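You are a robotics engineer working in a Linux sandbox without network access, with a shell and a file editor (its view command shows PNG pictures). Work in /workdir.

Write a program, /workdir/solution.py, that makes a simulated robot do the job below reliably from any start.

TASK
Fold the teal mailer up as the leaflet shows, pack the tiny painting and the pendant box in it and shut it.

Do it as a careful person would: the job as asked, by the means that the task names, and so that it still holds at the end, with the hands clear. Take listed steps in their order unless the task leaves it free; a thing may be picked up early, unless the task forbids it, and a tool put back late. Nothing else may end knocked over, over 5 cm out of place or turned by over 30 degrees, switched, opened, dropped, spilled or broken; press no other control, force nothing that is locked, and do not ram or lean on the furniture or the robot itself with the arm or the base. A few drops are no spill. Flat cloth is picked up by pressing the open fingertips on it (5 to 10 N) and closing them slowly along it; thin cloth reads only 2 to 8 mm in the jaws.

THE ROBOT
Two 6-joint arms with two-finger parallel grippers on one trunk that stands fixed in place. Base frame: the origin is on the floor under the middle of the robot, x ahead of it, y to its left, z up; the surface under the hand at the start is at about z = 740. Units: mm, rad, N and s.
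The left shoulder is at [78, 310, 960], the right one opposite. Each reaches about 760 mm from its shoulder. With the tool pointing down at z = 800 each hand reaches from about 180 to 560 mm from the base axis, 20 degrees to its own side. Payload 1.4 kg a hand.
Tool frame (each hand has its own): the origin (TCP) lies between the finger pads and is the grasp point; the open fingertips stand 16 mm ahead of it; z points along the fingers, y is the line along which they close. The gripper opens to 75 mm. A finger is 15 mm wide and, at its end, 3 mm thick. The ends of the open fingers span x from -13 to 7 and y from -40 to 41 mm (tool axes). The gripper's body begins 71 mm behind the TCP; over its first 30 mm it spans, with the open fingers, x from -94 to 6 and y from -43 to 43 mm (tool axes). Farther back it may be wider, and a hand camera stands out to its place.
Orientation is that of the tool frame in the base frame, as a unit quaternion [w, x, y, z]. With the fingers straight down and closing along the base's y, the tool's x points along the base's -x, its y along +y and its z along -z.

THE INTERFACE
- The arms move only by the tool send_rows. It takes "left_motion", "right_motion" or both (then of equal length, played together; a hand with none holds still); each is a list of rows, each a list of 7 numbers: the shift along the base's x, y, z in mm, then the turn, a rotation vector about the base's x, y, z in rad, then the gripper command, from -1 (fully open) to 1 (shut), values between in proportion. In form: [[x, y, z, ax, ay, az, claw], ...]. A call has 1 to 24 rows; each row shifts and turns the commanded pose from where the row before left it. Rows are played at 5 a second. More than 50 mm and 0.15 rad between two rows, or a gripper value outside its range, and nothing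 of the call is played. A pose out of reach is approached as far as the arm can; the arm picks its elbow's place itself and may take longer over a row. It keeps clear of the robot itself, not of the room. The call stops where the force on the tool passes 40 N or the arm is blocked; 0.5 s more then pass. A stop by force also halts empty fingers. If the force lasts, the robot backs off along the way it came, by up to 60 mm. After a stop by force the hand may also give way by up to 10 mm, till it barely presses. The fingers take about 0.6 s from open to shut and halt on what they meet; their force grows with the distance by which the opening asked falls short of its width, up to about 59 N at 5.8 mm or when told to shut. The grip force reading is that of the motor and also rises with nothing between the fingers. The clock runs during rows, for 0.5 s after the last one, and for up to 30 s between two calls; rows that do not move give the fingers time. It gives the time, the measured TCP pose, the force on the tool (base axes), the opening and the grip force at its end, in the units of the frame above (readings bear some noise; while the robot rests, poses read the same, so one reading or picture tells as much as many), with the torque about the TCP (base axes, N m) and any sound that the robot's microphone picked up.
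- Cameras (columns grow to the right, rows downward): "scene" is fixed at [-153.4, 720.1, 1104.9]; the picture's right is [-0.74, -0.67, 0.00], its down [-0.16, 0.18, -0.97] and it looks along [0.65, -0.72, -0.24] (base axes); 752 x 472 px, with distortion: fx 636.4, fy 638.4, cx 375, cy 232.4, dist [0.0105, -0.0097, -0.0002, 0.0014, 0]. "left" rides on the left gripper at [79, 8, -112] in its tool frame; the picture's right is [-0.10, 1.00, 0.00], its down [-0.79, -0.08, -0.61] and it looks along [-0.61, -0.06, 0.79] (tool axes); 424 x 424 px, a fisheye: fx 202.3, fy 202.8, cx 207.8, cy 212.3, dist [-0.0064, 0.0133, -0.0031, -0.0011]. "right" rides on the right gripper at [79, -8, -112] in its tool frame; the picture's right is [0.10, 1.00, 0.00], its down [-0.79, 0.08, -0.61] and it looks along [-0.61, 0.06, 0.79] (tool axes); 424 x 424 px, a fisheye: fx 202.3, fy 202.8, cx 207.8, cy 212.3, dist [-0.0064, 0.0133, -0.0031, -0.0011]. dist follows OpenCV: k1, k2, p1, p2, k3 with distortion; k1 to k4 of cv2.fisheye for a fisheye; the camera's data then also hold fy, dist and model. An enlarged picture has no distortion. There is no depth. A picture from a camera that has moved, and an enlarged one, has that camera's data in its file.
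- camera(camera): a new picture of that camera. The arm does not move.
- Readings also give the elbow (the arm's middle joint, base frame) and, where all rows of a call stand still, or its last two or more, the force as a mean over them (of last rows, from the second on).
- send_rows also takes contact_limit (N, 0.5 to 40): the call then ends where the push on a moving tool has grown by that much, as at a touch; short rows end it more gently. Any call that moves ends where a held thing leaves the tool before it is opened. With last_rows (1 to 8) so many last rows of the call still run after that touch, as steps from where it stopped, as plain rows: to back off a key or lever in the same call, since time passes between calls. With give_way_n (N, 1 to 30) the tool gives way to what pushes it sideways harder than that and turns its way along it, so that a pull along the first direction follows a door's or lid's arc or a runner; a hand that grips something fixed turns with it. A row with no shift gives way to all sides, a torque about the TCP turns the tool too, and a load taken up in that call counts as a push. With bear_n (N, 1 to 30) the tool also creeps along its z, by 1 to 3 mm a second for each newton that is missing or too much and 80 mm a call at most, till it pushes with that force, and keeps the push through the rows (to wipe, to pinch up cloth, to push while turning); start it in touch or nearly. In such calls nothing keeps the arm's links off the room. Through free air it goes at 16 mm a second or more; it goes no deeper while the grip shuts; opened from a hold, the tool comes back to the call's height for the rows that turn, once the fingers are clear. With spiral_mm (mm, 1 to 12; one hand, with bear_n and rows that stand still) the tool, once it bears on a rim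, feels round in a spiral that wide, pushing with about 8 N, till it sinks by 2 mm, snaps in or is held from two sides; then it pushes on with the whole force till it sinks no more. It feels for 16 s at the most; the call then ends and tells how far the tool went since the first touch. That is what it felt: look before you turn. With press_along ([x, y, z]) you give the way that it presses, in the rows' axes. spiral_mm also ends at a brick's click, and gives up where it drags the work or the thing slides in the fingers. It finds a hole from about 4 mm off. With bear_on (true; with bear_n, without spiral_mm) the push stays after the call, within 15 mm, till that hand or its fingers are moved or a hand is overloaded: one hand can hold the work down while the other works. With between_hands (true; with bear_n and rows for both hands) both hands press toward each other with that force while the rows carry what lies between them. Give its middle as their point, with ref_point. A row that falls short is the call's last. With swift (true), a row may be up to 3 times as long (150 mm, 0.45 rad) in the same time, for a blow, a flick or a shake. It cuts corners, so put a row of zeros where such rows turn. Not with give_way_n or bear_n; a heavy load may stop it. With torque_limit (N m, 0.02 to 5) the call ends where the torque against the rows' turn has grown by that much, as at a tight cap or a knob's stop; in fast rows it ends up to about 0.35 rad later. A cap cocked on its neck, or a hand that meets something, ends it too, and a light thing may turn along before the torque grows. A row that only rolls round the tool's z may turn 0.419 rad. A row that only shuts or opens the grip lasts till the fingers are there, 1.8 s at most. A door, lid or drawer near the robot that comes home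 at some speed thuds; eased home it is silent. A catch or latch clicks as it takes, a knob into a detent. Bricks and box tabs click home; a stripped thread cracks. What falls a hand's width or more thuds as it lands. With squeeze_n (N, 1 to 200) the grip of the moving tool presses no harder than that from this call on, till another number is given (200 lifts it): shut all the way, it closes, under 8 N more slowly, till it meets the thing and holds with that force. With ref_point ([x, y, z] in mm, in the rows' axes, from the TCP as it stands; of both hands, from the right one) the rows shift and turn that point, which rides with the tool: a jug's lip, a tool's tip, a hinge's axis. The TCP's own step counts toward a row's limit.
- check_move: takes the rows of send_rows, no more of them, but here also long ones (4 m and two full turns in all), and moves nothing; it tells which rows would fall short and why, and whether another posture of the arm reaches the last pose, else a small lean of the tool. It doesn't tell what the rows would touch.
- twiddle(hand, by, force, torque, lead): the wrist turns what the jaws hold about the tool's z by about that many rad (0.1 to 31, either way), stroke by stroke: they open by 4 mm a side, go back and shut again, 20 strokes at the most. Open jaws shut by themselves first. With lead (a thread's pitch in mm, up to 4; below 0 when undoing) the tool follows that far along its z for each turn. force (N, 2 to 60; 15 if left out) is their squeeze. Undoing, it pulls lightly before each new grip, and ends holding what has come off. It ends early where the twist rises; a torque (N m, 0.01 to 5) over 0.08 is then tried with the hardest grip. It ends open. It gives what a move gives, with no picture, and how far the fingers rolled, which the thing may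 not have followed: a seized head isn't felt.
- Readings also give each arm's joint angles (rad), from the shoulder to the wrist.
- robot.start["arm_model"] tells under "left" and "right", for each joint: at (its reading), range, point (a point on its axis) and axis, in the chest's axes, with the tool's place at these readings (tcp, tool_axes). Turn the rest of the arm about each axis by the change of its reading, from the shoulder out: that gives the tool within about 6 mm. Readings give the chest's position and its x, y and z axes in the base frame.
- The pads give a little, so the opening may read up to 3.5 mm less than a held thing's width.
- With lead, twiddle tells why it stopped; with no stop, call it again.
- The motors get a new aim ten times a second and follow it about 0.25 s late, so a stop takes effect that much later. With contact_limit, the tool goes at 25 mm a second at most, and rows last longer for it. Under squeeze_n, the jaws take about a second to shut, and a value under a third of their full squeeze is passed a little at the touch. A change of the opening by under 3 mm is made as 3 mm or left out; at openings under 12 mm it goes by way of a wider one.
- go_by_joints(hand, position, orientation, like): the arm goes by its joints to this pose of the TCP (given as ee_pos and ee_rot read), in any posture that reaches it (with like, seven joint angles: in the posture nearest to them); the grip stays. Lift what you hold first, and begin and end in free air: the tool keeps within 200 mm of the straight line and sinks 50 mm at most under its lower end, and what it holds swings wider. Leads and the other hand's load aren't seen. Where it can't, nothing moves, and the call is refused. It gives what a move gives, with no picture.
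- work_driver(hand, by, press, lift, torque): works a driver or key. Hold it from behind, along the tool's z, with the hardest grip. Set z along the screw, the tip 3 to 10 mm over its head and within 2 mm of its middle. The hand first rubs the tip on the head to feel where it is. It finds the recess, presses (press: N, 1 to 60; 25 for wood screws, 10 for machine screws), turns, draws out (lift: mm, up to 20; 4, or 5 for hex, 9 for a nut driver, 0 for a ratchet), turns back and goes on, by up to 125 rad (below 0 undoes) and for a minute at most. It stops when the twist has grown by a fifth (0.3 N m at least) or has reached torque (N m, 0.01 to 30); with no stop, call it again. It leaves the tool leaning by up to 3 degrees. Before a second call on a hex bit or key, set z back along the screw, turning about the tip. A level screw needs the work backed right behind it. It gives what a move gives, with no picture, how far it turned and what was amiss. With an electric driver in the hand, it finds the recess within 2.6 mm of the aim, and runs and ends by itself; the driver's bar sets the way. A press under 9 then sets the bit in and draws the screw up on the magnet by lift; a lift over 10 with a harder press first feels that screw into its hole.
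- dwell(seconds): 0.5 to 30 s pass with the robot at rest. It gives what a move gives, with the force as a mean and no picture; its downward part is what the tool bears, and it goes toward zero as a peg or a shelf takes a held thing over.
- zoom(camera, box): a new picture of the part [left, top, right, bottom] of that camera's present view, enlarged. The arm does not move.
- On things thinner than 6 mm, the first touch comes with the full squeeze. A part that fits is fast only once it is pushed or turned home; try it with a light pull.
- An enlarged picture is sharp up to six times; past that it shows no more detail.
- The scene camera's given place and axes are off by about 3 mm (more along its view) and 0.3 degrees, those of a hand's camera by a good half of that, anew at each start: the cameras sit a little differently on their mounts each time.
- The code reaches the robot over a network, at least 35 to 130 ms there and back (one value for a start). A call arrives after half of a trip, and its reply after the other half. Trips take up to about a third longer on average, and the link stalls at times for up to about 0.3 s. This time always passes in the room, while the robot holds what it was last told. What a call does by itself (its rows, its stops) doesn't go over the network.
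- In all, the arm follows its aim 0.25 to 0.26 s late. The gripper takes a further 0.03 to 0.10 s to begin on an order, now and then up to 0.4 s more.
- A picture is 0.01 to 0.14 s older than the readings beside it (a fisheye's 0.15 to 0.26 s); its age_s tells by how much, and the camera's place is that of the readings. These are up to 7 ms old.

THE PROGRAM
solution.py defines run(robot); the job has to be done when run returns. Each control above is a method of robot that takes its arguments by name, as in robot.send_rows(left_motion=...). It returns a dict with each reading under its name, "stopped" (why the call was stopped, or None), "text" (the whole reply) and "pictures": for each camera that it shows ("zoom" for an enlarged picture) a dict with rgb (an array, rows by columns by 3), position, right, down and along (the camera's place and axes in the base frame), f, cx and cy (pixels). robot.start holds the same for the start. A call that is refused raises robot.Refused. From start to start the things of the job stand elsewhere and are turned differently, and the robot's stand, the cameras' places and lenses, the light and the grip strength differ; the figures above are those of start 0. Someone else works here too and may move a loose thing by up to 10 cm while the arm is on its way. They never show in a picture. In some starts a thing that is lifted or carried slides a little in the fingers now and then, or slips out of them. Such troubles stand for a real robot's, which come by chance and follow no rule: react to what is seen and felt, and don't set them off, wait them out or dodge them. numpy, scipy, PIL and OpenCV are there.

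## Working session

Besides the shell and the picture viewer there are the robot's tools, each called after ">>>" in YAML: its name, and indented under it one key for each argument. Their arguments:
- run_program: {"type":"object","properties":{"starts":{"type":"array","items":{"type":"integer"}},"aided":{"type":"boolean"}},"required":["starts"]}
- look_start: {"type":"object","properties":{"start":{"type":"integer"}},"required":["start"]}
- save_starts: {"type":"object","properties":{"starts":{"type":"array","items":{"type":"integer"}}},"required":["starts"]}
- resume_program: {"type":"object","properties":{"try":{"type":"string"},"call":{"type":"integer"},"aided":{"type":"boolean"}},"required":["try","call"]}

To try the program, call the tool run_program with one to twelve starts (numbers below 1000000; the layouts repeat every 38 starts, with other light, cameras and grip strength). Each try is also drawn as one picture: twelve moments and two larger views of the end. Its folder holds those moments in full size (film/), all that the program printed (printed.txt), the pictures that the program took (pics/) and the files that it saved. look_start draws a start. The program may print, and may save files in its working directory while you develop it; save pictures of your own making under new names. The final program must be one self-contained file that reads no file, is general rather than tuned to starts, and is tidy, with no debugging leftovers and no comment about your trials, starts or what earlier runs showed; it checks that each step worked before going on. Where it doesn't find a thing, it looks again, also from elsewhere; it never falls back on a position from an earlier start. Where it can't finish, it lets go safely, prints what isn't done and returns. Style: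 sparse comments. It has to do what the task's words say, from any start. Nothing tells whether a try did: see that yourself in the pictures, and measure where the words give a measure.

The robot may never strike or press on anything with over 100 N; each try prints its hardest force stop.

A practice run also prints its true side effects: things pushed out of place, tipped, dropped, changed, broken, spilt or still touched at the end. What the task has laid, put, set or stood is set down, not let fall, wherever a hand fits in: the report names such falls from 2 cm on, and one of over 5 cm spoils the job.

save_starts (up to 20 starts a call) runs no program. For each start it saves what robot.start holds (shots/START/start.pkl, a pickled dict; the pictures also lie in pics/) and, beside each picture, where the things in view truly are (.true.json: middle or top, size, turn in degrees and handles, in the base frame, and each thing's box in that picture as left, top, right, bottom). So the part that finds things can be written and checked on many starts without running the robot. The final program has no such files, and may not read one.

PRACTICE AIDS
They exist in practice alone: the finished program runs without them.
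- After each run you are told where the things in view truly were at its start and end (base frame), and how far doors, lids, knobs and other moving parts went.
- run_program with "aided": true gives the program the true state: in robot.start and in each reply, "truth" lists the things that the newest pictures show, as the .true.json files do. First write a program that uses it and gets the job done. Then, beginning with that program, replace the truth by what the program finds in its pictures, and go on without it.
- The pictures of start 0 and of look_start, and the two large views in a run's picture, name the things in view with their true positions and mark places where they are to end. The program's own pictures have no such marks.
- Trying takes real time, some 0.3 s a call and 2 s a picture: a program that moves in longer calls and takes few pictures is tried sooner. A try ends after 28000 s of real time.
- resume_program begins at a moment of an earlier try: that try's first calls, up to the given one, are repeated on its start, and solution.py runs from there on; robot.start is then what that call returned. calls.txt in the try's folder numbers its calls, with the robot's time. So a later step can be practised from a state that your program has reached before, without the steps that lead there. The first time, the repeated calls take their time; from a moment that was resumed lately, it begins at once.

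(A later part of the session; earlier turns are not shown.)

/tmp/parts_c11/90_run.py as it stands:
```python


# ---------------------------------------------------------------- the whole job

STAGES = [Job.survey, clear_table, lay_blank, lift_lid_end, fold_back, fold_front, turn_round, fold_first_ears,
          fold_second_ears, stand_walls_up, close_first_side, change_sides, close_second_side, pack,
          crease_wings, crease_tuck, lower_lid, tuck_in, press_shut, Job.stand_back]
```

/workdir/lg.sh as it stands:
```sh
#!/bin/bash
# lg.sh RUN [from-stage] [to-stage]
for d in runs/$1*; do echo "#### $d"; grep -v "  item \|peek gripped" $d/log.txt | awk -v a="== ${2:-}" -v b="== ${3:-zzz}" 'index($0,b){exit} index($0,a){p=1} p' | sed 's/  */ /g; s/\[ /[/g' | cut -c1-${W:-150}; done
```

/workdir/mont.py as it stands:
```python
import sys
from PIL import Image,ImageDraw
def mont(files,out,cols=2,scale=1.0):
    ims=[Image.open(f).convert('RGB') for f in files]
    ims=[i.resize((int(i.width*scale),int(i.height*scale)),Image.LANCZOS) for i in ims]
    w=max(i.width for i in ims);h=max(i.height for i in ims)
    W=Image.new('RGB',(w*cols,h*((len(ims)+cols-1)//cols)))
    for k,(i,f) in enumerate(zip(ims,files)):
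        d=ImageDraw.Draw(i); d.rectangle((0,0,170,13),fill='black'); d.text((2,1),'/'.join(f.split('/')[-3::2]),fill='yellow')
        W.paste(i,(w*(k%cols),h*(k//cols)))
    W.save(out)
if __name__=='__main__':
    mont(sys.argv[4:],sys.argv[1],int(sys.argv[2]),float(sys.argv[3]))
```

```bash
cd /workdir && cat parts/85_shut.py parts/90_run.py
```

```text
# ---------------------------------------------------------------- packing and shutting

def pack_item(job, arm, name):
    body = job.body
    way = pick_up(job, arm, name, PACKING_WAYS)
    if not way:
        park(job, arm, name)
        way = pick_up(job, arm, name, PACKING_WAYS)
    require(way, f'the {name} is out of reach')
    lifted = arm.goal()
    job.way_back[arm] = [shifted(lifted, -18 * Z)]
    job.look()
    mailer = job.mailer
    inside = Item(name, mailer.origin + mailer.axes @ vec(-31 * arm.side, 4, CARD), mailer['yaw'] + 90)
    place = item_grip(inside, way, 0)
    beside = shifted(place, 24 * Z + mailer.axes @ vec(-140 * arm.side, -10, 0))
    body.move({arm: [beside._replace(p=vec(*beside.p[:2], lifted.p[2]))]}, step=15)
    require(holds(arm, name), f'the {name} slipped out')
    job.way_back[arm] = [shifted(beside, 50 * Z), shifted(beside, -(24 + CARD) * Z)]
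    body.move({arm: [shifted(beside, 50 * Z), shifted(place, 74 * Z + mailer.axes @ (-10 * Y))]}, step=15)
    job.peek('over')  #D
    carried = holds(arm, name)
    if carried:
        body.move({arm: [shifted(place, 30 * Z), place]}, step=8)
        body.move({arm: [shifted(place, width=arm.opening + 8)]}, rows=4)
        job.peek('set')  #D
        body.move({arm: [drawn_back(shifted(place, 30 * Z), 60, arm.width)]}, step=12)
    del job.way_back[arm]
    body.swing({arm: sided(arm, vec(350, -220, 900), 0, 180, 25)})
    if not carried:
        # It fell either into the mailer or beside it.
        with suppress(Trouble):
            spot_item(job, name)
            return
    job.packed.add(name)


def pack(job):
    """Set the goods side by side in the mailer."""
    bring_home(job.main)
    job.stand_back()
    for arm, name in goods_arms(job):
        if name not in job.packed:
            pack_item(job, arm, name)
    job.look()


def wing_grip(lean, fold, force=NONE):
    """Fingers on a wing that is folded in by `fold`, with the lid leaning in by `lean`."""
    along, inward = vec(0, -sin(lean), cos(lean)), vec(0, -cos(lean), -sin(lean))
    out = X * cos(fold) + inward * sin(fold)
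    R = tool_along(-along * cos(50) - out * sin(50), along * sin(50) - out * cos(50))
    return Pose(on_lid(58, lean, x=77) + 24 * out, R, force=force)


def on_tuck(lean, angle, length, x, gap=2.0):
    """A point `gap` outside the tuck, which stands at `angle` from the upright."""
    return on_lid(104.5, lean, x=x) + length * vec(0, -sin(angle), cos(angle)) + gap * vec(0, cos(angle), sin(angle))


def tuck_grip(lean, angle):
    out = vec(0, -sin(angle), cos(angle))
    return Pose(on_tuck(lean, angle, 24, 35, 0), tool_along(-out * cos(20) - X * sin(20), out * sin(20) - X * cos(20)))


def crease_wings(job):
    bring_home(job.main)
    hands = job.main, job.other
    before = [job.mailer[hand.own('wing')] for hand in hands]
    grips = {hand: wing_grip(job.mailer.lean, fold) for hand, fold in zip(hands, before)}
    go({hand: [at(185, -10, 150, tool(180, 0, 50), 40), drawn_back(grips[hand], 65, 40)] for hand in hands},
       squeeze_n=ANY_SQUEEZE)
    go({hand: [drawn_back(grips[hand], 0, 40)] for hand in hands}, rows=4)
    go({hand: [grips[hand], wing_grip(0, fold)] for hand, fold in zip(hands, before)}, rows=4, squeeze_n=4)
    job.peek('pinched')  #D
    for hand in hands:
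        hand.pinch(hand.goal(), 'a wing')
    for folds, rows, seconds in ((20, 105), 16, 6), ((105, 45), 16, 6), ((58, 58), 8, 0.5):
        follow({hand: [wing_grip(0, fold, -2 * Z) for fold in np.linspace(a, b, rows)]
                for hand, a, b in zip(hands, before, folds)})
        job.peek('wings')  #D
        job.body.wait(seconds)
        before = folds
    job.mailer = job.mailer.but({('wing', 1): 57, ('wing', -1): 57})


def let_go(hand, distance):
    grip = hand.goal()
    hand.go(drawn_back(grip, 0, 30), rows=3)
    hand.hover(drawn_back(grip, distance, 30))


def crease_tuck(job):
    main, other = job.main, job.other
    let_go(main, 70)
    other.go(wing_grip(15, 58), rows=3)
    first = 15, 15 + job.mailer['tuck']
    grip = tuck_grip(*first)
    main.hover(drawn_back(grip, 65, 40))
    main.go(drawn_back(grip, 0, 40), rows=4)
    main.pinch(grip, 'the tuck', rows=3, squeeze_n=4)
    job.peek('tuck held')  #D
    for start, end, rows, seconds in (first, (-22, 84), 16, 10), ((-22, 84), (12, 74), 8, 0.5):
        way = np.linspace(start, end, rows)
        follow({main: [tuck_grip(*angles) for angles in way], other: [wing_grip(lean, 58) for lean, _ in way]})
        job.peek('tuck')  #D
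        job.body.wait(seconds)
    let_go(main, 55)
    main.hover(at(170, -30, 190, tool(150, -20, 55), 30))
    other.follow([wing_grip(lean, 58, -3 * Z) for lean in (16, 20, 24, 27)])
    job.body.wait(4)
    other.go(wing_grip(15, 58), rows=3)
    let_go(other, 70)
    job.look({'lid': 5, 'tuck': 57})


def flaps_creased(job):
    return job.mailer['tuck'] > 40 and all(job.mailer['wing', side] for side in (1, -1))


def fork(lean, x, inward=0.0, down=0.0):
    """Open fingers from the side: the lower one at x, for the wing, and the upper one over the tuck's crease."""
    fingers = tool(90, -15, 56)[:, 2]
    R, width = tool_along(fingers, Y - fingers * fingers[1]), np.interp(lean, [20, 52], [FULL_WIDTH, 55])
    apart = -np.sign(R[2, 1]) * width * R[:, 1]
    upper = on_lid(104.5, lean, x=x - apart[0]) + vec(0, np.interp(lean, [5, 18, 45], [-14, -9, 3]), np.interp(lean, [3, 20], [8, 3]))
    return Pose(upper + apart / 2, R, width, vec(-inward, 0, -down))


def lower_lid(job):
    """Lead the lid down by the tuck's crease while both wings are pushed inside the walls."""
    hands, lean = (job.main, job.other), job.mailer.lean
    first = max(lean, 18)
    go({hand: [shifted(fork(lean, 150), 24 * Z)] for hand in hands}, squeeze_n=ANY_SQUEEZE)
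    go({hand: [shifted(fork(lean, 104), 22 * Z)] for hand in hands}, step=12)
    for path in ([fork(a, 104, 0, 2) for a in np.linspace(lean, first, 7)],
                 [fork(first, x, inward, 2) for x, inward in np.linspace((100, 0.3), (75, 2), 7)],
                 [fork(a, 75, 2, np.interp(a, [18, 45], [2, 1.4])) for a in ramp(first, 50, 3)],
                 [fork(50, x, 0, 1) for x in (80, 86, 92, 97)]):
        follow({hand: path for hand in hands})
        job.peek('forks')  #D
    job.look({'lid': 47, ('wing', 1): 88, ('wing', -1): 88})
    require(job.mailer.lean > 36, 'the wings did not go in')
    if job.mailer.lean < 46:
        missing = on_lid(104.5, 50) - on_lid(104.5, job.mailer.lean)
        go({hand: [hand.goal()._replace(p=hand.goal().p + missing)] for hand in hands}, rows=4)
        job.look()


def over_ridge(lean, bend, tilt=0, push=0.0, press=0.0, gap=8):
    """Fingers astride the crease between lid and tuck: the front one on the tuck, the other `gap` off the lid."""
    across, outside = vec(0, cos(tilt), sin(tilt)), vec(0, cos(lean), sin(lean))
    front, down = on_tuck(lean, lean + bend, 30, -12), np.cross(across, X)
    width = min(FULL_WIDTH, (on_lid(0, lean, gap) - front) @ outside / (across @ outside))
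    R = tool_along(down * cos(22) - X * sin(22), -X * cos(22) - down * sin(22))
    return Pose(front + width / 2 * across - 2 * down, R, width, vec(0, push, -press))


def take_ridge(job):
    """The main hand takes the lid over, and the other steadies the mailer."""
    main, other, R = job.main, job.other, tool(90, -10, 55)
    main.go(shifted(main.goal(), vec(55, 0, 14)), rows=3)
    above = shifted(over_ridge(50, 70), vec(10, 0, 42))
    main.hover(above._replace(p=vec(110, -15, 175)), above)
    job.look()
    main.go(over_ridge(job.mailer.lean, job.mailer['tuck'], press=0.8), rows=5)
    job.peek('taken')  #D
    other.hover(shifted(other.goal(), vec(60, 0, 12)), rows=3)
    job.look()
    other.hover(at(125, -10, 85, R))
    other.go(at(85, -10, 72, R), at(85, -10, 64, R, force=-15 * Z), rows=4)
    job.look()


def tuck_in(job):
    """Push the tuck under the lid, and lower it behind the front wall."""
    main = job.main

    def lead_on(first, last, rows, lead):
        return main.track([over_ridge(*step) for step in np.linspace(first, last, rows)], lead, sideways=False)

    lead = lead_on((job.mailer.lean, job.mailer['tuck'] + 4, 0, 0.8, 1.5, 8), (50, 114, 3, 3.2, 1.5, 4), 10, NONE)
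    job.peek('bent')  #D
    job.look({'tuck': 114})
    lead = lead_on((51, 116, 5, 2.5, 2, 2), (58, 116, 12, 1.2, 2.5, 1.5), 6, lead)
    job.peek('entering')  #D
    lean, missing = 58, 14
    for _ in range(3):
        lead = lead_on((lean + 2, 116, lean - 44, 1.2, 2.5, 1.5), (lean + missing, 114, 26, 1.2, 2.5, 1.5), 6, lead)
        job.peek('entered')  #D
        job.look({'lid': 68, 'tuck': 110})
        lean, missing = lean + missing, min(70 - job.mailer.lean, 8)
        if missing < 4:
            break


def leave_ridge(job):
    """Let the tuck spring against the wall, while the finger on the lid presses on."""
    main, other = job.main, job.other
    grip = main.pose()._replace(R=main.goal().R)
    finger, level = grip.p + grip.width / 2 * vec(0, cos(26), sin(26)), over_ridge(45, 62).R
    press = [by_finger(swung(grip._replace(p=finger), on_lid(0, 0), X, a).p, level, FULL_WIDTH, Y, -4 * Z)
             for a in range(2, 20, 3)]
    main.go(press[0], rows=4)
    job.peek('freed')  #D
    main.follow(press[1:])
    job.peek('lowered')  #D
    main.hover(shifted(press[0], 40 * Z), rows=3)
    other.go(shifted(other.goal(), 2 * Z), rows=3)
    other.hover(shifted(other.goal(), vec(65, 0, 35)))
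    job.look({'lid': 82, 'tuck': 95})


def tuck_is_in(job):
    return job.mailer.lean > 63 and job.mailer['tuck'] > 84


def shut_lid(job):
    main, R = job.main, tool(180, -20, 35)
    if not tuck_is_in(job):
        lower_lid(job)
        take_ridge(job)
        tuck_in(job)
        leave_ridge(job)
    require(tuck_is_in(job), 'the tuck missed the inside of the front wall')
    main.hover(Pose(on_lid(85, 70, 25), R))
    main.follow([Pose(on_lid(85, lean, 3), R, force=-np.interp(lean, [70, 90], [2, 8]) * Z) for lean in range(72, 93, 3)])
    job.body.wait(15)
    main.hover(at(30, -30, 120, R), rows=4)
    job.stand_back()
    job.look({'lid': 90, 'tuck': 90})


# ---------------------------------------------------------------- the whole job

Task = namedtuple('Task', 'name done steps')
TASKS = [
    Task('finding the mailer', lambda job: job.items, [Job.survey]),
    Task('setting the goods aside', lambda job: len(job.parked) == len(GOODS), [clear_table]),
    Task('the back wall', lambda job: job.mailer['back'] > 70, [lay_blank, lift_lid_end, fold_back]),
    Task('the front wall', lambda job: job.mailer['front'] > 70, [fold_front]),
    Task('the ears', lambda job: ears_folded(job.other), [fold_first_ears]),
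    Task('the first side wall', lambda job: side_is(job.other, LATCHED),
         [fold_second_ears, stand_walls_up, close_first_side]),
    Task('the second side wall', lambda job: side_is(job.main, LATCHED), [close_second_side]),
    Task('packing', lambda job: len(job.packed) == len(GOODS), [pack]),
    Task('the wings and the tuck', flaps_creased, [crease_wings, crease_tuck]),
    Task('shutting the lid', lambda job: job.mailer.lean > 85 and tuck_is_in(job), [shut_lid])]


def carry_out(job, task):
    """Work at a task till it is seen to be done, starting afresh after a mishap. Tells whether it is done."""
    for _ in range(4):
        try:
            for step in task.steps:
                step(job)
            require(task.done(job), 'it did not come out right')
            return True
        except (Trouble, job.body.robot.Refused) as trouble:
            print(f'Trouble with {task.name}: {trouble}.')
            job.note('trouble', trouble)  #D
        with suppress(Trouble, job.body.robot.Refused):
            job.withdraw()
            if job.items:
                job.look()
        if task.done(job):
            return True
    return False


def run(robot):
    job = Job(robot)
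    for number, task in enumerate(TASKS):
        if not carry_out(job, task):
            print('Not done: ' + ', '.join(task.name for task in TASKS[number:]) + '.')
            return
    print('The mailer is folded, packed and shut.')
```

```bash
cd /workdir && cat parts/35_table.py parts/40_eyes.py parts/60_job.py parts/65_goods.py
```

```text
# ---------------------------------------------------------------- the table and the goods

CELL = 4.0
GRID = np.stack(np.meshgrid(np.arange(80, 860, CELL), np.arange(-640, 640, CELL), TABLE, indexing='ij'), -1)[:, :, 0]
GOODS = {'painting': vec(76, 51, 17), 'pendant box': vec(70, 48, 18)}
Item = namedtuple('Item', 'name p yaw')


def cells(points):
    """Column and row in GRID."""
    return (points[..., 1::-1] - GRID[0, 0, 1::-1]) / CELL


def footprint(mailer):
    return fill(GRID.shape[:2], [cells(ROUGH_RIMS[name][0] @ R.T + t) for name, (R, t) in mailer.frames().items()])


def distance_to(mask):
    return ndimage.distance_transform_edt(mask == 0) * CELL


def tints(rgb):
    """Brightness, blueness and greenness."""
    red, green, blue = np.moveaxis(np.log(rgb + 8), -1, 0)
    return np.stack([np.maximum(red, blue), blue - red, green - (red + blue) / 2], -1)


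def mosaic(views, height):
    """The tints of a level plane seen from above, relative to the bare table; NaN where only the robot shows."""
    layers = []
    for view in views:
        pixels = view.project(GRID + height * Z)
        layer, bare = tints(sample(view.rgb, pixels)), sample(view.table, pixels) > 0.9
        bare &= (GRID[..., 0] > 300) & (np.abs(GRID[..., 1]) < 500)
        if bare.sum() > 200:
            layer -= np.median(layer[bare], 0)
            layer[layer[..., 0] < -1.2] = np.nan
            layers.append(layer)
    if not layers:
        raise Trouble('the table does not show')
    return np.ma.median(np.ma.masked_invalid(layers), 0).filled(np.nan)


def local_table(tint):
    """The bare table's tints round each cell, which change with the light."""
    bare = (np.abs(tint) < (0.6, 0.25, 0.12)).all(-1, keepdims=True)
    local = 0
    for _ in range(2):
        local = (ndimage.gaussian_filter(np.where(bare, tint, 0), (12, 12, 0))
                 / (ndimage.gaussian_filter(bare * 1.0, (12, 12, 0)) + 1e-3))
        bare = bare & (np.abs(tint - local)[..., 1:2] < 0.08)
    return local


def likeness(name, tint):
    """From 1 for the item's colour to -1 for the table's, given tints relative to the table."""
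    bright, blue, green = np.moveaxis(np.nan_to_num(tint, nan=-9), -1, 0)
    bare = np.clip((0.13 - np.hypot(blue, 0.7 * green)) / 0.05, 0, 1)
    if name == 'painting':
        own = np.clip((-green - 0.25) / 0.15, 0, 1) * (bright > -1.5)
    else:
        own = np.clip((blue - 0.12) / 0.05, 0, 1) * (np.abs(green) < 0.25) * (bright > -0.5)
    return own - bare * (bright > -1.0)


class Table:
    """The table's near edge, and the distance of each cell from the leaflet."""

    def __init__(self, views, blank):
        tint = mosaic(views, 0)
        profile = np.percentile(np.nan_to_num(tint[:85, np.abs(GRID[0, :, 1]) < 480, 0], nan=-1.2), 60, 1)
        self.edge = GRID[max(np.flatnonzero(profile[4:] - profile[:-4] > 0.17), default=0), 0, 0]
        odd = np.nan_to_num(np.linalg.norm((tint - local_table(tint))[..., 1:], axis=-1)) > 0.16
        odd &= (distance_to(footprint(blank)) > 10) & (GRID[..., 0] > self.edge + 20) & (np.abs(GRID[..., 1]) < 480)
        labels, count = ndimage.label(ndimage.binary_opening(odd, iterations=2))
        leaflet = np.isin(labels, np.flatnonzero(np.bincount(labels.ravel())[1:] * CELL ** 2 > 15000) + 1)
        leaflet[-1] = True
        self.room = distance_to(leaflet)

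    def to_leaflet(self, points):
        return ndimage.map_coordinates(self.room, np.moveaxis(cells(points)[..., ::-1], -1, 0), order=1, mode='nearest')


def corners(item):
    box = np.array([(x, y, z) for z in (0, 1) for x, y in ((-0.5, -0.5), (0.5, -0.5), (0.5, 0.5), (-0.5, 0.5))])
    return item.p + (box * GOODS[item.name]) @ turn(Z, item.yaw).T


def item_evidence(view, name, p):
    """From 1 where the picture is as blue as the item at p to -1 where it is as the table round it, or None."""
    ring = np.array([[radius * heading(a) for a in range(0, 360, 6) for radius in (60, 70, 80)]])
    around, tint = view.project(p + ring), tints(view.rgb)
    bare = sample(view.table, around) > 0.9
    if bare.mean() < 0.3:
        return None
    bright, blue, green = np.moveaxis(tint - np.median(sample(tint, around)[bare], 0), -1, 0)
    known = (bright > (-1.5 if name == 'painting' else -1.0)) & (green < 0.25)
    top = view.project(p + GOODS[name][2] * Z + 0.3 * ring)
    own = np.median(sample(blue * known, top))
    if own < 0.12:
        return None
    return cv2.resize(np.clip((blue - min(0.6 * own, 0.4)) / 0.06, -1, 1) * known, None, fx=2, fy=2)


def find_item(name, views, allowed):
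    """The item's place among the allowed cells, or None."""
    tint = mosaic(views, GOODS[name][2])
    like = likeness(name, tint - local_table(tint))
    score = ndimage.gaussian_filter(like, 3.5) - 0.7 * ndimage.gaussian_filter(np.maximum(like, 0), 14)
    cell = np.unravel_index(np.argmax(np.where(allowed, score, -9)), score.shape)
    p = GRID[cell]
    patches = [(view, item_evidence(view, name, p)) for view in sorted(views, key=lambda view: view.pixel_size(p))[:8]]
    patches = [(view, evidence) for view, evidence in patches if evidence is not None][:4]
    if score[cell] < 0.1 or not patches:
        return None

    def agree(values):
        points = corners(Item(name, vec(*values[:2], TABLE), values[2]))
        total = 0
        for view, evidence in patches:
            pixels = (2 * view.project(points) + 0.5).astype(np.float32)
            hull = cv2.convexHull(pixels)[:, 0]
            low, high = np.maximum(hull.min(0).astype(int) - 1, 0), np.maximum(hull.max(0).astype(int) + 2, 1)
            patch = evidence[low[1]:high[1], low[0]:high[0]]
            if patch.size:
                # A shaded side may take on the table's tint.
                top, whole = fill(patch.shape, [pixels[4:] - low]), fill(patch.shape, [hull - low])
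                total += np.sum(np.where(top, patch, np.maximum(patch, 0.2 * patch)) * whole)
        return total

    fits = [search(agree, vec(*p[:2], yaw), vec(6, 6, 12), 5) for yaw in range(0, 180, 45)]
    x, y, yaw = max(fits, key=lambda fit: fit[0])[1]
    return Item(name, vec(x, y, TABLE), wrap(yaw, 180))


Shot = namedtuple('Shot', 'picture arm q')


class Eyes:
    """The three cameras and what has been learnt about where they truly are."""

    def __init__(self, robot, body):
        self.robot, self.body = robot, body
        pictures = robot.start['pictures']
        self.scene = View(pictures['scene'], *camera_pose(pictures['scene']))
        self.first_shots = [Shot(pictures['scene'], None, None)]
        self.mounts = {}
        for arm in body.arms:
            (p, R), (origin, axes) = forward(arm.side, arm.q), camera_pose(pictures[arm.name])
            self.mounts[arm] = R.T @ (origin - p), R.T @ axes
            self.first_shots.append(Shot(pictures[arm.name], arm, arm.q))
        self.scene_error = np.zeros(6)

    def hand_shots(self):
        self.body.wait(0.5)
        return [Shot(self.robot.camera(camera=arm.name)['pictures'][arm.name], arm, arm.link_angles())
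                for arm in self.body.arms]

    def scene_shot(self, point, size):
        half = size / 2 / self.scene.pixel_size(point) * vec(1, 0.63)
        corner = np.array(self.scene.teal.shape[::-1])
        half *= min(1, *(corner / 2 / half))
        centre = np.clip(self.scene.project(point), half, corner - half)
        box = [int(value) for value in (*(centre - half), *(centre + half))]
        return Shot(self.robot.zoom(camera='scene', box=box)['pictures']['zoom'], None, None)

    def camera(self, shot):
        if shot.arm is None:
            return nudged(*camera_pose(shot.picture), self.scene_error)
        p, R = shot.arm.place(shot.q)
        origin, axes = nudged(*self.mounts[shot.arm], shot.arm.error[21:])
        return p + R @ origin, R @ axes

    def view(self, shot, point):
        view = View(shot.picture, *self.camera(shot))
        view.weight = (2 * view.pixel_size(point)) ** 2
        return view

    def find_blank(self, shots):
        views = [self.view(shot, vec(420, 0, TABLE)) for shot in shots]
        found = []
        for yaw in range(0, 360, 30):
            x, y, _ = vec(420, -30, 0) - 65 * heading(yaw + 90)
            found.append(climb(views, Mailer({'x': x, 'y': y, 'yaw': yaw}), {'x': 50, 'y': 50, 'yaw': 12}, 2))
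        found.sort(key=lambda item: -item[0])
        found = [climb(views, mailer, {'x': 16, 'y': 16, 'yaw': 6}, 3) for _, mailer in found[:4]]
        return max(found, key=lambda item: item[0])[1]

    def calibrate(self, shots, blank):
        """Find the errors of the arms and cameras, and the blank's place, from pictures of the blank.

        Gives the blank and the least number of pictures of one hand that bear the result out.
        """
        arms = self.body.arms
        scale = np.r_[30, 30, 5, np.repeat([3, 0.005], 3), ERROR_SPREAD, ERROR_SPREAD]
        x, start = np.zeros(len(scale)), blank

        def adopt(x):
            (dx, dy, dyaw), self.scene_error, *errors = np.split(x * scale, [3, 9, 9 + len(ERROR_SPREAD)])
            for arm, error in zip(arms, errors):
                arm.error = USUAL_ERROR + error
            return start.but({'x': start['x'] + dx, 'y': start['y'] + dy, 'yaw': start['yaw'] + dyaw})

        def misfit(x):
            blank = adopt(x)
            base, flat = blank.origin, blank.axes
            rows = []
            for shot, origin, axes, whiten in seen:
                p, R = self.camera(shot)
                rows.append(whiten @ np.r_[p - base - flat @ origin, rotvec(R @ (flat @ axes).T)])
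            return np.array(rows)

        for radii in (28, 20, 14, 10, 7, 5, 4, 3), (12, 8, 5, 4, 3, 3), (7, 5, 4, 3, 3):
            blank, seen = adopt(x), []
            for shot in shots:
                view = self.view(shot, blank.origin)
                _, (shift,), covariance, agreeing = align([view], blank, {}, (25, 0.08), radii)
                if agreeing > 60:
                    origin, axes = nudged(view.origin, view.axes, shift)
                    noise = 0.4 * covariance + np.diag(np.repeat([0.5, 0.002], 3) ** 2)
                    whiten = np.linalg.cholesky(np.linalg.inv(noise)).T
                    seen.append((shot, blank.axes.T @ (origin - blank.origin), blank.axes.T @ axes, whiten))
            if len(seen) < 4:
                return adopt(0 * x), 0
            rows = misfit(x)
            J = np.stack([(misfit(x + d) - rows) / 0.01 for d in 0.01 * np.eye(len(x))], -1)
            x0 = x
            for tolerance in 100, 30, 10, 6, 4, 4, 4:
                weights = 1 / (1 + np.sum((rows + J @ (x - x0)) ** 2, 1) / tolerance ** 2)
                H = np.eye(len(x)) + np.einsum('s,sri,srj->ij', weights, J, J)
                x = np.linalg.solve(H, np.einsum('s,sri,sr->i', weights, J, J @ x0 - rows))
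        good = [item[0].arm for item, row in zip(seen, misfit(x)) if norm(row) < 5]
        return adopt(x), min(good.count(arm) for arm in arms)


# ---------------------------------------------------------------- what is known of the table

class Job:
    def __init__(self, robot):
        self.body = Body(robot)
        self.eyes = Eyes(robot, self.body)
        self.mailer = self.views = self.table = self.main = self.other = None
        self.items, self.parked, self.packed, self.way_back = {}, set(), set(), {}

    def stand_back(self):
        self.body.swing({arm: sided(arm, vec(380, -300, 940), 0, 180, 25) for arm in self.body.arms})

    def withdraw(self):
        """Put down what is carried, let go, and take both hands away."""
        for arm in self.body.arms:
            self.try_to_move(arm, self.way_back.pop(arm, []))
            here = arm.pose()
            loose = shifted(here, width=FULL_WIDTH if here.width > 25 else here.width + 20 * (here.width > 0.7))
            back = drawn_back(loose, 70, loose.width)
            away = shifted(back, vec(0, 100 * arm.side, 30))
            if self.mailer and abs(wrap(self.mailer['yaw'] + 90)) > 45:
                away = back._replace(p=vec(350, back.p[1], TABLE + 280))
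            self.try_to_move(arm, [loose, drawn_back(loose, 35, loose.width), back, away], squeeze_n=ANY_SQUEEZE)
        self.stand_back()

    def try_to_move(self, arm, poses, **options):
        for pose in poses:
            with suppress(Trouble):
                self.body.move({arm: [pose]}, step=15, rows=4, **options)

    def survey(self):
        """Look the table over, and calibrate both arms on the flat blank."""
        body, eyes = self.body, self.eyes
        shots = list(eyes.first_shots)
        for _ in range(3):
            self.stand_back()
            shots += eyes.hand_shots()
            blank = eyes.find_blank(shots)
            shots.append(eyes.scene_shot(blank.middle, 600))
            target = np.clip(blank.middle, (360, -60, TABLE), (440, 60, TABLE))
            for azimuth, lean, distance, spin, aside in [
                    (-170, 45, 170, -40, 80), (-125, 5, 110, -80, 90), (-100, 25, 110, -80, 20),
                    (-100, 60, 170, -80, 0), (-100, 60, 170, 0, 0), (-100, 45, 110, 40, 0),
                    (-125, 45, 170, 80, 0), (-150, 45, 240, 80, 70)]:
                goals = {}
                for arm in body.arms:
                    pose = sided(arm, -aside * Y, azimuth + 180 + spin, azimuth, lean)
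                    goals[arm] = pose._replace(p=target + pose.p - distance * pose.R[:, 2])
                body.swing(goals)
                shots += eyes.hand_shots()
            shots.append(eyes.scene_shot(blank.middle, 600))
            self.mailer, support = eyes.calibrate(shots, blank)
            if support >= 7:
                break
            shots = []
        else:
            raise Trouble('the flat mailer was not found')
        views = [eyes.view(shot, self.mailer.origin) for shot in shots if shot.arm]
        self.table = Table(views, self.mailer)
        self.items = {name: find_item(name, views, self.open_table()) for name in GOODS}
        self.stand_back()

    def open_table(self):
        return ((distance_to(footprint(self.mailer)) > 15) & (self.table.room > 20)
                & (GRID[..., 0] > self.table.edge + 10))

    def look(self, creases=()):
        """Measure the mailer's place and creases; those that have just been bent come with a guess."""
        for _ in range(3):
            guess = self.mailer.but(dict(creases))
            target = guess.origin + guess.axes @ vec(0, 40, 40)
            shots = [*self.eyes.hand_shots(), self.eyes.scene_shot(target, 520)]
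            self.views = [self.eyes.view(shot, target) for shot in shots]
            self.mailer = recognise(self.views, guess)
            self.note('look', shots, guess, creases)  #D
            if norm(self.mailer.origin - guess.origin) < 40:
                break

    def note(self, *args):  #D
        pass  #D

    def peek(self, tag):  #D
        pass  #D


# ---------------------------------------------------------------- handling the goods

GOODS_SQUEEZE = 10
Way = namedtuple('Way', 'lean skew roll back', defaults=(0, 0, 0))
PACKING_WAYS = [Way(30)]
ALL_WAYS = [Way(lean, skew, roll, back) for lean in range(0, 60, 5) for skew in (0, 12, -12, 24, -24)
            for roll in (0, 8, -8) for back in (0, 18)]


def has_room(job, arm, pose, margin=0.08):
    q, reach = arm.joints(pose)
    centres, radii = arm_balls(arm.side, q + arm.error[:6])
    return (reach > margin and np.all(centres[1:, 2] - radii[1:] > TABLE + 3) and platform_gap(centres, radii) > 15
            and np.all(job.table.to_leaflet(centres) > radii + 5))


def item_grip(item, way, width=FULL_WIDTH):
    """Fingers across the item's short side, with the horn toward its yaw and the wrist leant back from there."""
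    azimuth, foot = item.yaw + way.skew, 7 * sin(way.lean)
    p = item.p - way.back * heading(item.yaw) + foot * heading(azimuth) + (2.5 + foot + 30 * abs(sin(way.roll))) * Z
    return Pose(p, turn(heading(azimuth), way.roll) @ tool(azimuth, azimuth + 180, way.lean), width)


def above_item(item, way):
    return drawn_back(shifted(item_grip(item, way), 25 * Z), 45, FULL_WIDTH)


def choose_grip(job, arm, item, ways):
    """The plainest grip that the arm can reach: the item with its yaw from that end, and the way."""
    def cost(choice):
        item, way = choice
        return abs(way.lean - 30) + abs(item.yaw) / 4 + 3 * abs(way.skew) + 8 * abs(way.roll) + 2 * way.back

    choices = [(item._replace(yaw=wrap(item.yaw + half)), way) for half in (0, 180) for way in ways]
    return next((choice for choice in sorted(choices, key=cost)
                 if has_room(job, arm, item_grip(*choice)) and arm.reach(above_item(*choice)) > 0.03), None)


def spot_item(job, name, near=None):
    """Look for an item: round a place, then from farther back all over the table."""
    for attempt in range(3):
        allowed = job.open_table()
        if attempt == 0 and near is not None:
            allowed &= np.linalg.norm(GRID - near, axis=-1) < 150
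        else:
            x, y = (380, -300) if attempt < 2 else (420, -120)
            job.body.swing({arm: sided(arm, vec(x, y, 940), 0, 180, 25) for arm in job.body.arms})
        item = find_item(name, [job.eyes.view(shot, job.mailer.origin) for shot in job.eyes.hand_shots()], allowed)
        job.note('item', name, item)  #D
        if item:
            job.items[name] = item
            return item
    raise Trouble(f'the {name} was not found')


def holds(arm, name):
    return -7 < arm.opening - GOODS[name][1] < 14


def pick_up(job, arm, name, ways):
    """Grip an item in one of these ways and lift it a little. Gives the way, or None if none is in reach."""
    body = job.body
    item = job.items[name] or spot_item(job, name)
    for _ in range(6):
        choice = choose_grip(job, arm, item, ways)
        if not choice:
            return None
        before, way = choice
        body.swing({arm: above_item(before, way)})
        item = spot_item(job, name, before.p)
        item = item._replace(yaw=before.yaw + wrap(item.yaw - before.yaw, 180))
        grip = item_grip(item, way)
        if norm(item.p - before.p) > 20 or abs(item.yaw - before.yaw) > 20 or not has_room(job, arm, grip, 0.02):
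            continue
        body.move({arm: [shifted(grip, 30 * Z), grip]}, step=10, rows=3)
        body.move({arm: [shifted(grip, width=0)]}, rows=7, squeeze_n=GOODS_SQUEEZE)
        job.peek('gripped %s %.1f' % (way, arm.opening))  #D
        if holds(arm, name):
            body.move({arm: [shifted(grip, 18 * Z, 0)]}, rows=4)
            if holds(arm, name):
                return way
        body.move({arm: [grip, above_item(item, way)]}, rows=3)
        item = spot_item(job, name, item.p)
    raise Trouble(f'the {name} could not be picked up')


def parking_place(job, arm, name):
    """A place to the arm's side that the folding leaves alone."""
    others = [item.p for item in job.items.values() if item and item.name != name]
    to_blank = distance_to(footprint(job.mailer))

    def room(p):
        column, row = np.rint(cells(p)).astype(int)
        gaps = [to_blank[row, column] - 45, job.table.to_leaflet(p[None])[0] - 20, *(norm(p - q) - 50 for q in others)]
        return min(*gaps, 70) - norm(p[:2] - (520, 400 * arm.side)) / 4

    return max((vec(x, y * arm.side, TABLE) for x in range(400, 580, 20) for y in range(380, 460, 20)), key=room)


def goods_arms(job):
    """Each item with the arm on its side."""
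    names = sorted(GOODS, key=lambda name: -(job.items[name] or spot_item(job, name)).p[1])
    return list(zip(job.body.arms, names))


def park(job, arm, name):
    """Set an item aside, lengthwise to the arm."""
    for _ in range(4):
        way = pick_up(job, arm, name, ALL_WAYS)
        if not way:
            raise Trouble(f'the {name} is out of reach')
        parked = Item(name, parking_place(job, arm, name), 0)
        place = item_grip(parked, way, 0)
        job.way_back[arm] = [shifted(arm.goal(), -18 * Z)]
        job.body.move({arm: [shifted(place, 18 * Z)]}, step=15)
        carried = holds(arm, name)
        job.body.move({arm: [place]}, rows=5)
        del job.way_back[arm]
        job.body.move({arm: [shifted(place, width=FULL_WIDTH)]}, rows=4)
        job.body.move({arm: [above_item(parked, way)]})
        if norm(spot_item(job, name, parked.p if carried else None).p - parked.p) < 30:
            return
    raise Trouble(f'the {name} could not be moved aside')


def clear_table(job):
    for arm, name in goods_arms(job):
        if name not in job.parked:
            park(job, arm, name)
            job.parked.add(name)
    job.stand_back()
```

```bash
cd /workdir && cat parts/70_drag.py; W=170 ./lg.sh 077_start62 | head -60
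```

```text
# ---------------------------------------------------------------- laying the blank ready

# A nook is an inward corner of the blank's outline: where a fingertip sits in it, the way out of it,
# and by how many degrees a push may be off the opposite way before the finger slides out.
Nook = namedtuple('Nook', 'p out spread')
NOOKS = {'notch': (0, -107, -90, 70), 'front': (140, -60.5, -45, 45), 'back': (140, 60.5, 45, 45),
         'wing': (97, 117.5, 20, 70), 'tuck': (77.5, 218, 37, 35)}


def make_nook(name, side):
    x, y, out, spread = NOOKS[name]
    return Nook(vec(side * x, y, 0), heading(out) * (side, 1, 1), spread)


NOOK_PAIRS = [(make_nook(a, -side), make_nook(b, side))
              for a, b in [('wing', 'wing'), ('front', 'back'), ('front', 'wing'), ('front', 'tuck'), ('notch', 'back'),
                           ('notch', 'wing'), ('notch', 'tuck')] for side in (1, -1)][1:]
BLANK_RIM = np.concatenate([points for points, _ in ROUGH_RIMS.values()])


def blank_at(middle, yaw):
    x, y, _ = middle - 65 * heading(yaw + 90)
    return Mailer({'x': x, 'y': y, 'yaw': yaw})


def blanks_between(a, b, count):
    return [blank_at(a.middle + t * (b.middle - a.middle), a['yaw'] + t * wrap(b['yaw'] - a['yaw']))
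            for t in np.linspace(0, 1, count)]


def nook_pose(arm, blank, nook, toward, lean, gap, height, force=NONE):
    """Shut fingertips in a nook of the blank, facing the other hand's."""
    p = blank.origin + blank.axes @ (nook.p + gap * nook.out) + (height + 6 * sin(lean)) * Z
    horn = bearing(blank.axes @ toward) + 90 * arm.side
    return Pose(p, tool(horn, bearing(arm_base(arm.side) - p), lean), 0.0, force)


def drag_hold(job, start, end):
    """For each arm a nook, the direction to the other's and the tool's lean with which to drag, or None."""
    blanks = blanks_between(start, end, 4)
    gaps = [job.table.to_leaflet(blank.origin + BLANK_RIM @ blank.axes.T).min() for blank in blanks]
    if min(gaps[1:]) < min(gaps[0], 12):
        return None

    def fits(arm, nook, toward, lean):
        poses = [nook_pose(arm, blank, nook, toward, lean, 10, 0) for blank in blanks]
        return (all(pose.p[0] > job.table.edge + 18 and has_room(job, arm, pose, 0.15) for pose in poses)
                and all(arm.reach(shifted(poses[i], 45 * Z)) > 0.05 for i in (0, -1)))

    def firmness(nook, toward):
        places = [blank.origin + blank.axes @ nook.p for blank in blanks]
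        pushes = [toward + 0.8 * (q - p) @ blank.axes / (norm(q - p) + 3) for blank, p, q in zip(blanks, places, places[1:])]
        return nook.spread - max(abs(wrap(bearing(push) - bearing(-nook.out))) for push in pushes)

    holds = []
    for a, b in NOOK_PAIRS:
        if (blanks[1].axes @ (a.p - b.p))[1] < 0:
            a, b = b, a
        spread = min((blank.axes @ (a.p - b.p))[1] for blank in blanks)
        ways = (a, unit(b.p - a.p)), (b, unit(a.p - b.p))
        firm = min(firmness(*way) for way in ways)
        if spread > max(140, 0.5 * norm(a.p - b.p)) and firm > -10:
            hold = {}
            for arm, (nook, toward) in zip(job.body.arms, ways):
                hold[arm] = nook, toward, next((lean for lean in (0, 7, 14, 21) if fits(arm, nook, toward, lean)), None)
            leans = [lean for *_, lean in hold.values()]
            if None not in leans:
                holds.append((max(leans) / 2 - spread / 20 - firm, hold))
    return min(holds, key=lambda item: item[0])[1] if holds else None


def drag(job, end, hold):
    """Cage the blank between two fingertips that slide on the table."""
    body, press, squeeze = job.body, 3.5, 1.5
    count = int(max(norm(end.middle - job.mailer.middle) / 10, abs(wrap(end['yaw'] - job.mailer['yaw'])) / 3)) + 2
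    blanks = blanks_between(job.mailer, end, count)

    def poses(blank, gap, height, down=0.0, inward=0.0):
        return {arm: [nook_pose(arm, blank, *way, gap, height, inward * blank.axes @ way[1] - down * Z)]
                for arm, way in hold.items()}

    for key, rows in ((14, 12), 3), ((13, 0, press), 3), ((0, 0, press, squeeze), 4):
        body.move(poses(blanks[0], *key), rows=rows)
    paths = {arm: [poses(blank, 0, 0, press, squeeze)[arm][0] for blank in blanks] for arm in hold}
    body.play({arm: [b._replace(force=b.force + 0.8 * press * unit(b.p - a.p + 1e-6)) for a, b in zip(path, path[1:])]
               for arm, path in paths.items()})
    job.note('tips', *(np.rint(end.axes.T @ (arm.pose().p - arm.goal().p)) for arm in hold))  #D
    for key in (6, 0, 0.5), (10, 8), (14, 45):
        body.move(poses(end, *key), rows=2)
    job.mailer = end


def work_distance(job, best, reach_behind):
    """How far from the robot to fold: on the table, and clear of the leaflet."""
    leaflet = GRID[(job.table.room == 0) & (np.abs(GRID[..., 1]) < 150)][:, 0].min()
    return max(min(best, leaflet - reach_behind), job.table.edge + 85)


def next_drag(job, goal):
    """Where to drag the blank next, and how: if possible so that one more drag reaches the goal."""
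    blank = job.mailer

    def distance(other):
        return norm(other.middle - goal.middle) / 4 + abs(other['yaw'] - goal['yaw'])

    middles = [goal.middle + dx * X for dx in (0, -30, 30, 60)] + [(goal.middle + blank.middle) / 2, blank.middle]
    ends = [blank_at(middle, yaw) for middle in middles for yaw in ramp(blank['yaw'], goal['yaw'], 12)]
    second_best = None
    for end in sorted(ends, key=distance):
        hold = distance(end) < distance(blank) - 3 and drag_hold(job, blank, end)
        if hold:
            if distance(end) < 1 or drag_hold(job, end, goal):
                return end, hold
            second_best = second_best or (end, hold)
    if not second_best:
        raise Trouble('no way was found to drag the flat mailer')
    return second_best


def lay_blank(job):
    """Drag the blank till it lies before the robot with its lid to one side."""
    job.look()
    for _ in range(8):
        blank = job.mailer
        goal = blank_at(vec(work_distance(job, 400, 232), 0, TABLE), 180 * round(blank['yaw'] / 180))
        slack = 3 if blank['lid'] > 4 else 1
        if norm(blank.middle - goal.middle) < 15 * slack and abs(blank['yaw'] - goal['yaw']) < 5 * slack:
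            flip = 1 if goal['yaw'] % 360 else -1
            job.main, job.other = (Hand(job, arm, flip) for arm in job.body.arms[::-flip])
            return
        end, hold = next_drag(job, goal)
        job.body.swing({arm: nook_pose(arm, blank, *way, 14, 45) for arm, way in hold.items()})
        job.look()
        if norm(job.mailer.middle - blank.middle) < 10 and abs(job.mailer['yaw'] - blank['yaw']) < 4:
            job.note('drag to', np.rint([end['x'], end['y'], end['yaw']]), [(*way[0].p[:2].tolist(), way[2]) for way in hold.values()])  #D
            drag(job, end, hold)
            job.look()
    raise Trouble('the flat mailer could not be laid ready')
#### runs/077_start62
0 == survey t=0
 offset [3.5 1.5 0. ] edge 204.0
50 == clear_table t=58
TROUBLE the painting was not found clear_table:1285 goods_arms:1260 <lambda>:1260 spot_item:1211
66 peek trouble d[0 0 -0] t0 | 
66 trouble the painting was not found
80 look [294, -111, -58] t0 | err -0.6 0.3 0.5 
81 == clear_table t=86
TROUBLE the painting was not found clear_table:1285 goods_arms:1260 <lambda>:1260 spot_item:1211
97 peek trouble d[1 -0 -0] t0 | 
97 trouble the painting was not found
111 look [294, -111, -58] t0 | err 0.1 0.1 0.5 
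112 == clear_table t=115
TROUBLE the painting was not found clear_table:1285 goods_arms:1260 <lambda>:1260 spot_item:1211
128 peek trouble d[-0 -0 -1] t0 | 
STOPPED 128
```

```bash
cd /workdir && cat dev/drive.py; ls dev *.py *.sh; ls runs/077_start62 | head -30; ls runs/077_start62/pics | head -50; cat pic.py
```

```text
"""dev driver: stage loop with logs, saved states and an optional truth feed"""
import sys, os, glob, pickle, traceback, shutil, importlib.util, numpy as np
import hook
from hook import log
NAMES={'front wall':'front','back wall':'back','lid':'lid','tuck flap':'tuck'}
for w,s in(('right',1),('left',-1)):
    NAMES.update({w+' '+a:(b,s) for a,b in(('front ear','front ear'),('back ear','back ear'),('outer wall','outer'),('wall top','top'),('inner wall','inner'),('lid wing','wing'))})
GOODS={'painting':'tiny painting','pendant box':'pendant box'}
def short(k): return k if isinstance(k,str) else {'front ear':'fe','back ear':'be','outer':'o','top':'t','inner':'i','wing':'w'}[k[0]]+'+-'[k[1]<0]
def true_values(R,off,since=0):
    m=R.truth['teal mailer']; v={'x':m['centre'][0]+off[0],'y':m['centre'][1]+off[1],'yaw':m['yaw']}
    v.update({NAMES[k[12:]]:t['now'] for k,t in R.truth.items() if 'now' in t and t['n']>=since}); return v,m
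def key(r): return np.r_[r['time']/100,r['left_joint angles'],r['right_joint angles']]
def drive(robot,S,truth=False,stop=None,first=None,troubles=4):
    R=hook.Rec(robot); D=dict(off=np.zeros(3),shown={},looks=[]); shutil.copy(S.__file__,'src_used.py')
    def hands(job):
        o=[]
        for h in(job.main,job.other):
            if h:
                p,g=h.pose(),h.goal(); o.append('%s%s e%s w%.0f'%(h.arm.name[0].upper(),np.rint(p.p).astype(int),np.rint(p.p-g.p).astype(int),p.width))
        return ' '.join(o)
    def changed(v):
        o=[]
        for k,a in v.items():
            if k not in('x','y','yaw') and abs(a-D['shown'].get(k,0))>1.5: o.append('%s=%.0f'%(short(k),a)); D['shown'][k]=a
        return ' '.join(o)
    def note(job,kind,*a):
        if kind=='look':
            shots,guess,creases=a; v,m=true_values(R,D['off'],R.n-len(shots)); e=job.mailer
            bad=' '.join('%s%+.0f'%(short(k),e[k]-t) for k,t in v.items() if k not in("x","y","yaw") and abs(e[k]-t)>({"front":4,"back":2,"lid":3,"tuck":4}.get(k,22)))
            log(R.n,'  look',[round(v[k]) for k in('x','y','yaw')],'t%d'%m['tilt'],changed(v),'| err %.1f %.1f %.1f'%(e['x']-v['x'],e['y']-v['y'],S.wrap(e['yaw']-v['yaw'])),bad)
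            D['looks'].append(dict(n=R.n,stage=D['stage'],cams=[job.eyes.camera(s) for s in shots],guess=guess.values,creases=dict(creases),truth=v,tilt=m['tilt'],est=e.values,arms=[(x.side,x.link_angles()+x.error[:6],x.pose()[:3]) for x in job.body.arms]))
            pickle.dump(D['looks'],open('looks.pkl','wb'))
            if truth: v['yaw']=e['yaw']+S.wrap(v['yaw']-e['yaw']); job.mailer=guess.but(v)
        elif kind=='item':
            name,it=a; t=R.truth[GOODS[name]]
            log(R.n,'  item',name,t['centre'],t['yaw'],'t%d'%t['tilt'],'| err',it and np.r_[(it.p-t['centre']-D['off'])[:2],S.wrap(it.yaw-t['yaw'],180)])
        else: log(R.n,'  ',kind,*a)
    def peek(job,tag):
        m=job.mailer; job.eyes.scene_shot(m.origin+m.axes@S.vec(0,40,40),480)
        if 'teal mailer' not in R.truth: return log(R.n,'  peek',tag,hands(job))
        v,t=true_values(R,D['off'],R.n); log(R.n,'  peek',tag,'d[%.0f %.0f %.0f] t%d'%(v['x']-m['x'],v['y']-m['y'],S.wrap(v['yaw']-m['yaw']),t['tilt']),changed(v),'|',hands(job))
    S.Job.note=note if 'truth' in robot.start else (lambda *a:None); S.Job.peek=peek
    tasks=list(S.TASKS); skip=set(); D['fresh']=True
    if robot.start['time']>0.5:
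        K=key(robot.start); f=min(glob.glob('/workdir/runs/*/state_*.key.npy'),key=lambda f:(round(np.abs(np.load(f)-K).sum(),3),-os.path.getmtime(f)))
        job,D,R.n,nxt,R.truth=pickle.load(open(f.replace('.key.npy','.pkl'),'rb')); job.body.robot=job.eyes.robot=R; D['looks']=[]; D['fresh']=True; nxt=first or nxt; log('resumed',f,np.abs(np.load(f)-K).sum())
        while nxt not in [g.__name__ for g in tasks[0].steps]: tasks.pop(0)
        names=[g.__name__ for g in tasks[0].steps]; skip=set(names[:names.index(nxt)])
    else: job=S.Job(R)
    class Stop(BaseException): pass
    def wrapped(f):
        name=f.__name__
        def step(job):
            if name in skip: return skip.discard(name)
            if not D.pop('fresh',False):
                job.body.wait(0.5); job.body.robot=job.eyes.robot=None; views,job.views=job.views,None
                pickle.dump((job,dict(D,looks=[]),R.n,name,R.truth),open('state_%d.pkl'%R.n,'wb')); np.save('state_%d.key.npy'%R.n,key(R.last)); job.body.robot=job.eyes.robot=R; job.views=views
            D['stage']=name; log(R.n,'==',name,'t=%.0f'%R.reading['time'])
            try: f(job)
            except S.Trouble as e:
                log('TROUBLE',e,' '.join('%s:%d'%(x.name,x.lineno) for x in traceback.extract_tb(e.__traceback__)[1:5])); job.mailer and job.peek('trouble')
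                D['troubles']=D.get('troubles',0)+1
                if D['troubles']>=troubles: raise Stop()
                raise
            if name=='survey' and 'teal mailer' in R.truth:
                m=R.truth['teal mailer']; D['off']=np.r_[job.mailer.origin[:2]-m['centre'][:2],0]; log('   offset',D['off'],'edge',job.table.edge)
                for n,it in job.items.items(): job.note('item',n,it)
            if name==stop: raise Stop()
        return step
    D['troubles']=0
    try:
        for t in tasks:
            if not S.carry_out(job,t._replace(steps=[wrapped(f) for f in t.steps])): log('GAVE UP',t.name); break
        else: log('END',R.n,'t=%.0f'%R.reading['time'])
    except Stop: log('STOPPED',R.n)
    except Exception: log('CRASH',traceback.format_exc()[-900:])
build.py
cal.py
dry.py
dry2.py
dry3.py
ed.py
endv.py
fb.py
final.py
fit0.py
fr.py
last.sh
lg.sh
mont.py
pic.py
plot.py
res.sh
sm.py
snap.py
solution.py
src.py
t.py
t2.py
tab.py
tr.py

dev:
__pycache__
box.py
cam.py
dr3.py
draw.py
drive.py
exp.py
harness.py
hook.py
kin.py
lab.py
lk.py
model.py
motion.py
rb.py
resume.json
steps.py
track.py
wrapper.py
calls.txt
film
film.png
log.txt
looks.pkl
pics
printed.txt
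rec.pkl
solution.py
src_used.py
state_112.key.npy
state_112.pkl
state_50.key.npy
state_50.pkl
state_81.key.npy
state_81.pkl
000_left.json
000_left.png
000_right.json
000_right.png
000_scene.json
000_scene.png
004_left.json
004_left.png
005_right.json
005_right.png
006_zoom.json
006_zoom.png
012_left.json
012_left.png
013_right.json
013_right.png
017_left.json
017_left.png
018_right.json
018_right.png
023_left.json
023_left.png
024_right.json
024_right.png
029_left.json
029_left.png
030_right.json
030_right.png
035_left.json
035_left.png
036_right.json
036_right.png
041_left.json
041_left.png
042_right.json
042_right.png
046_left.json
046_left.png
047_right.json
047_right.png
052_left.json
052_left.png
053_right.json
053_right.png
054_zoom.json
054_zoom.png
063_left.json
063_left.png
064_right.json
064_right.png
"""pic.py RUNDIR cols scale call... -> /tmp/m.png, and the true angles known at those calls"""
import sys,glob; sys.path[:0]=['/workdir/dev']
import hook,drive,subprocess
d=glob.glob('runs/'+sys.argv[1]+'*')[0]; rec=hook.read(d); F=hook.files(d,rec); R={e[0]:e[3] for e in rec}; N=[int(a) for a in sys.argv[4:]]
for n in N: print(n,' '.join('%s=%.0f'%(drive.short(drive.NAMES[t['name'][12:]]),t['now']) for t in R[n].get('truth') or [] if 'now' in t))
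subprocess.run(['python3','mont.py','/tmp/m.png',sys.argv[2],sys.argv[3]]+[F[n] for n in N])
```

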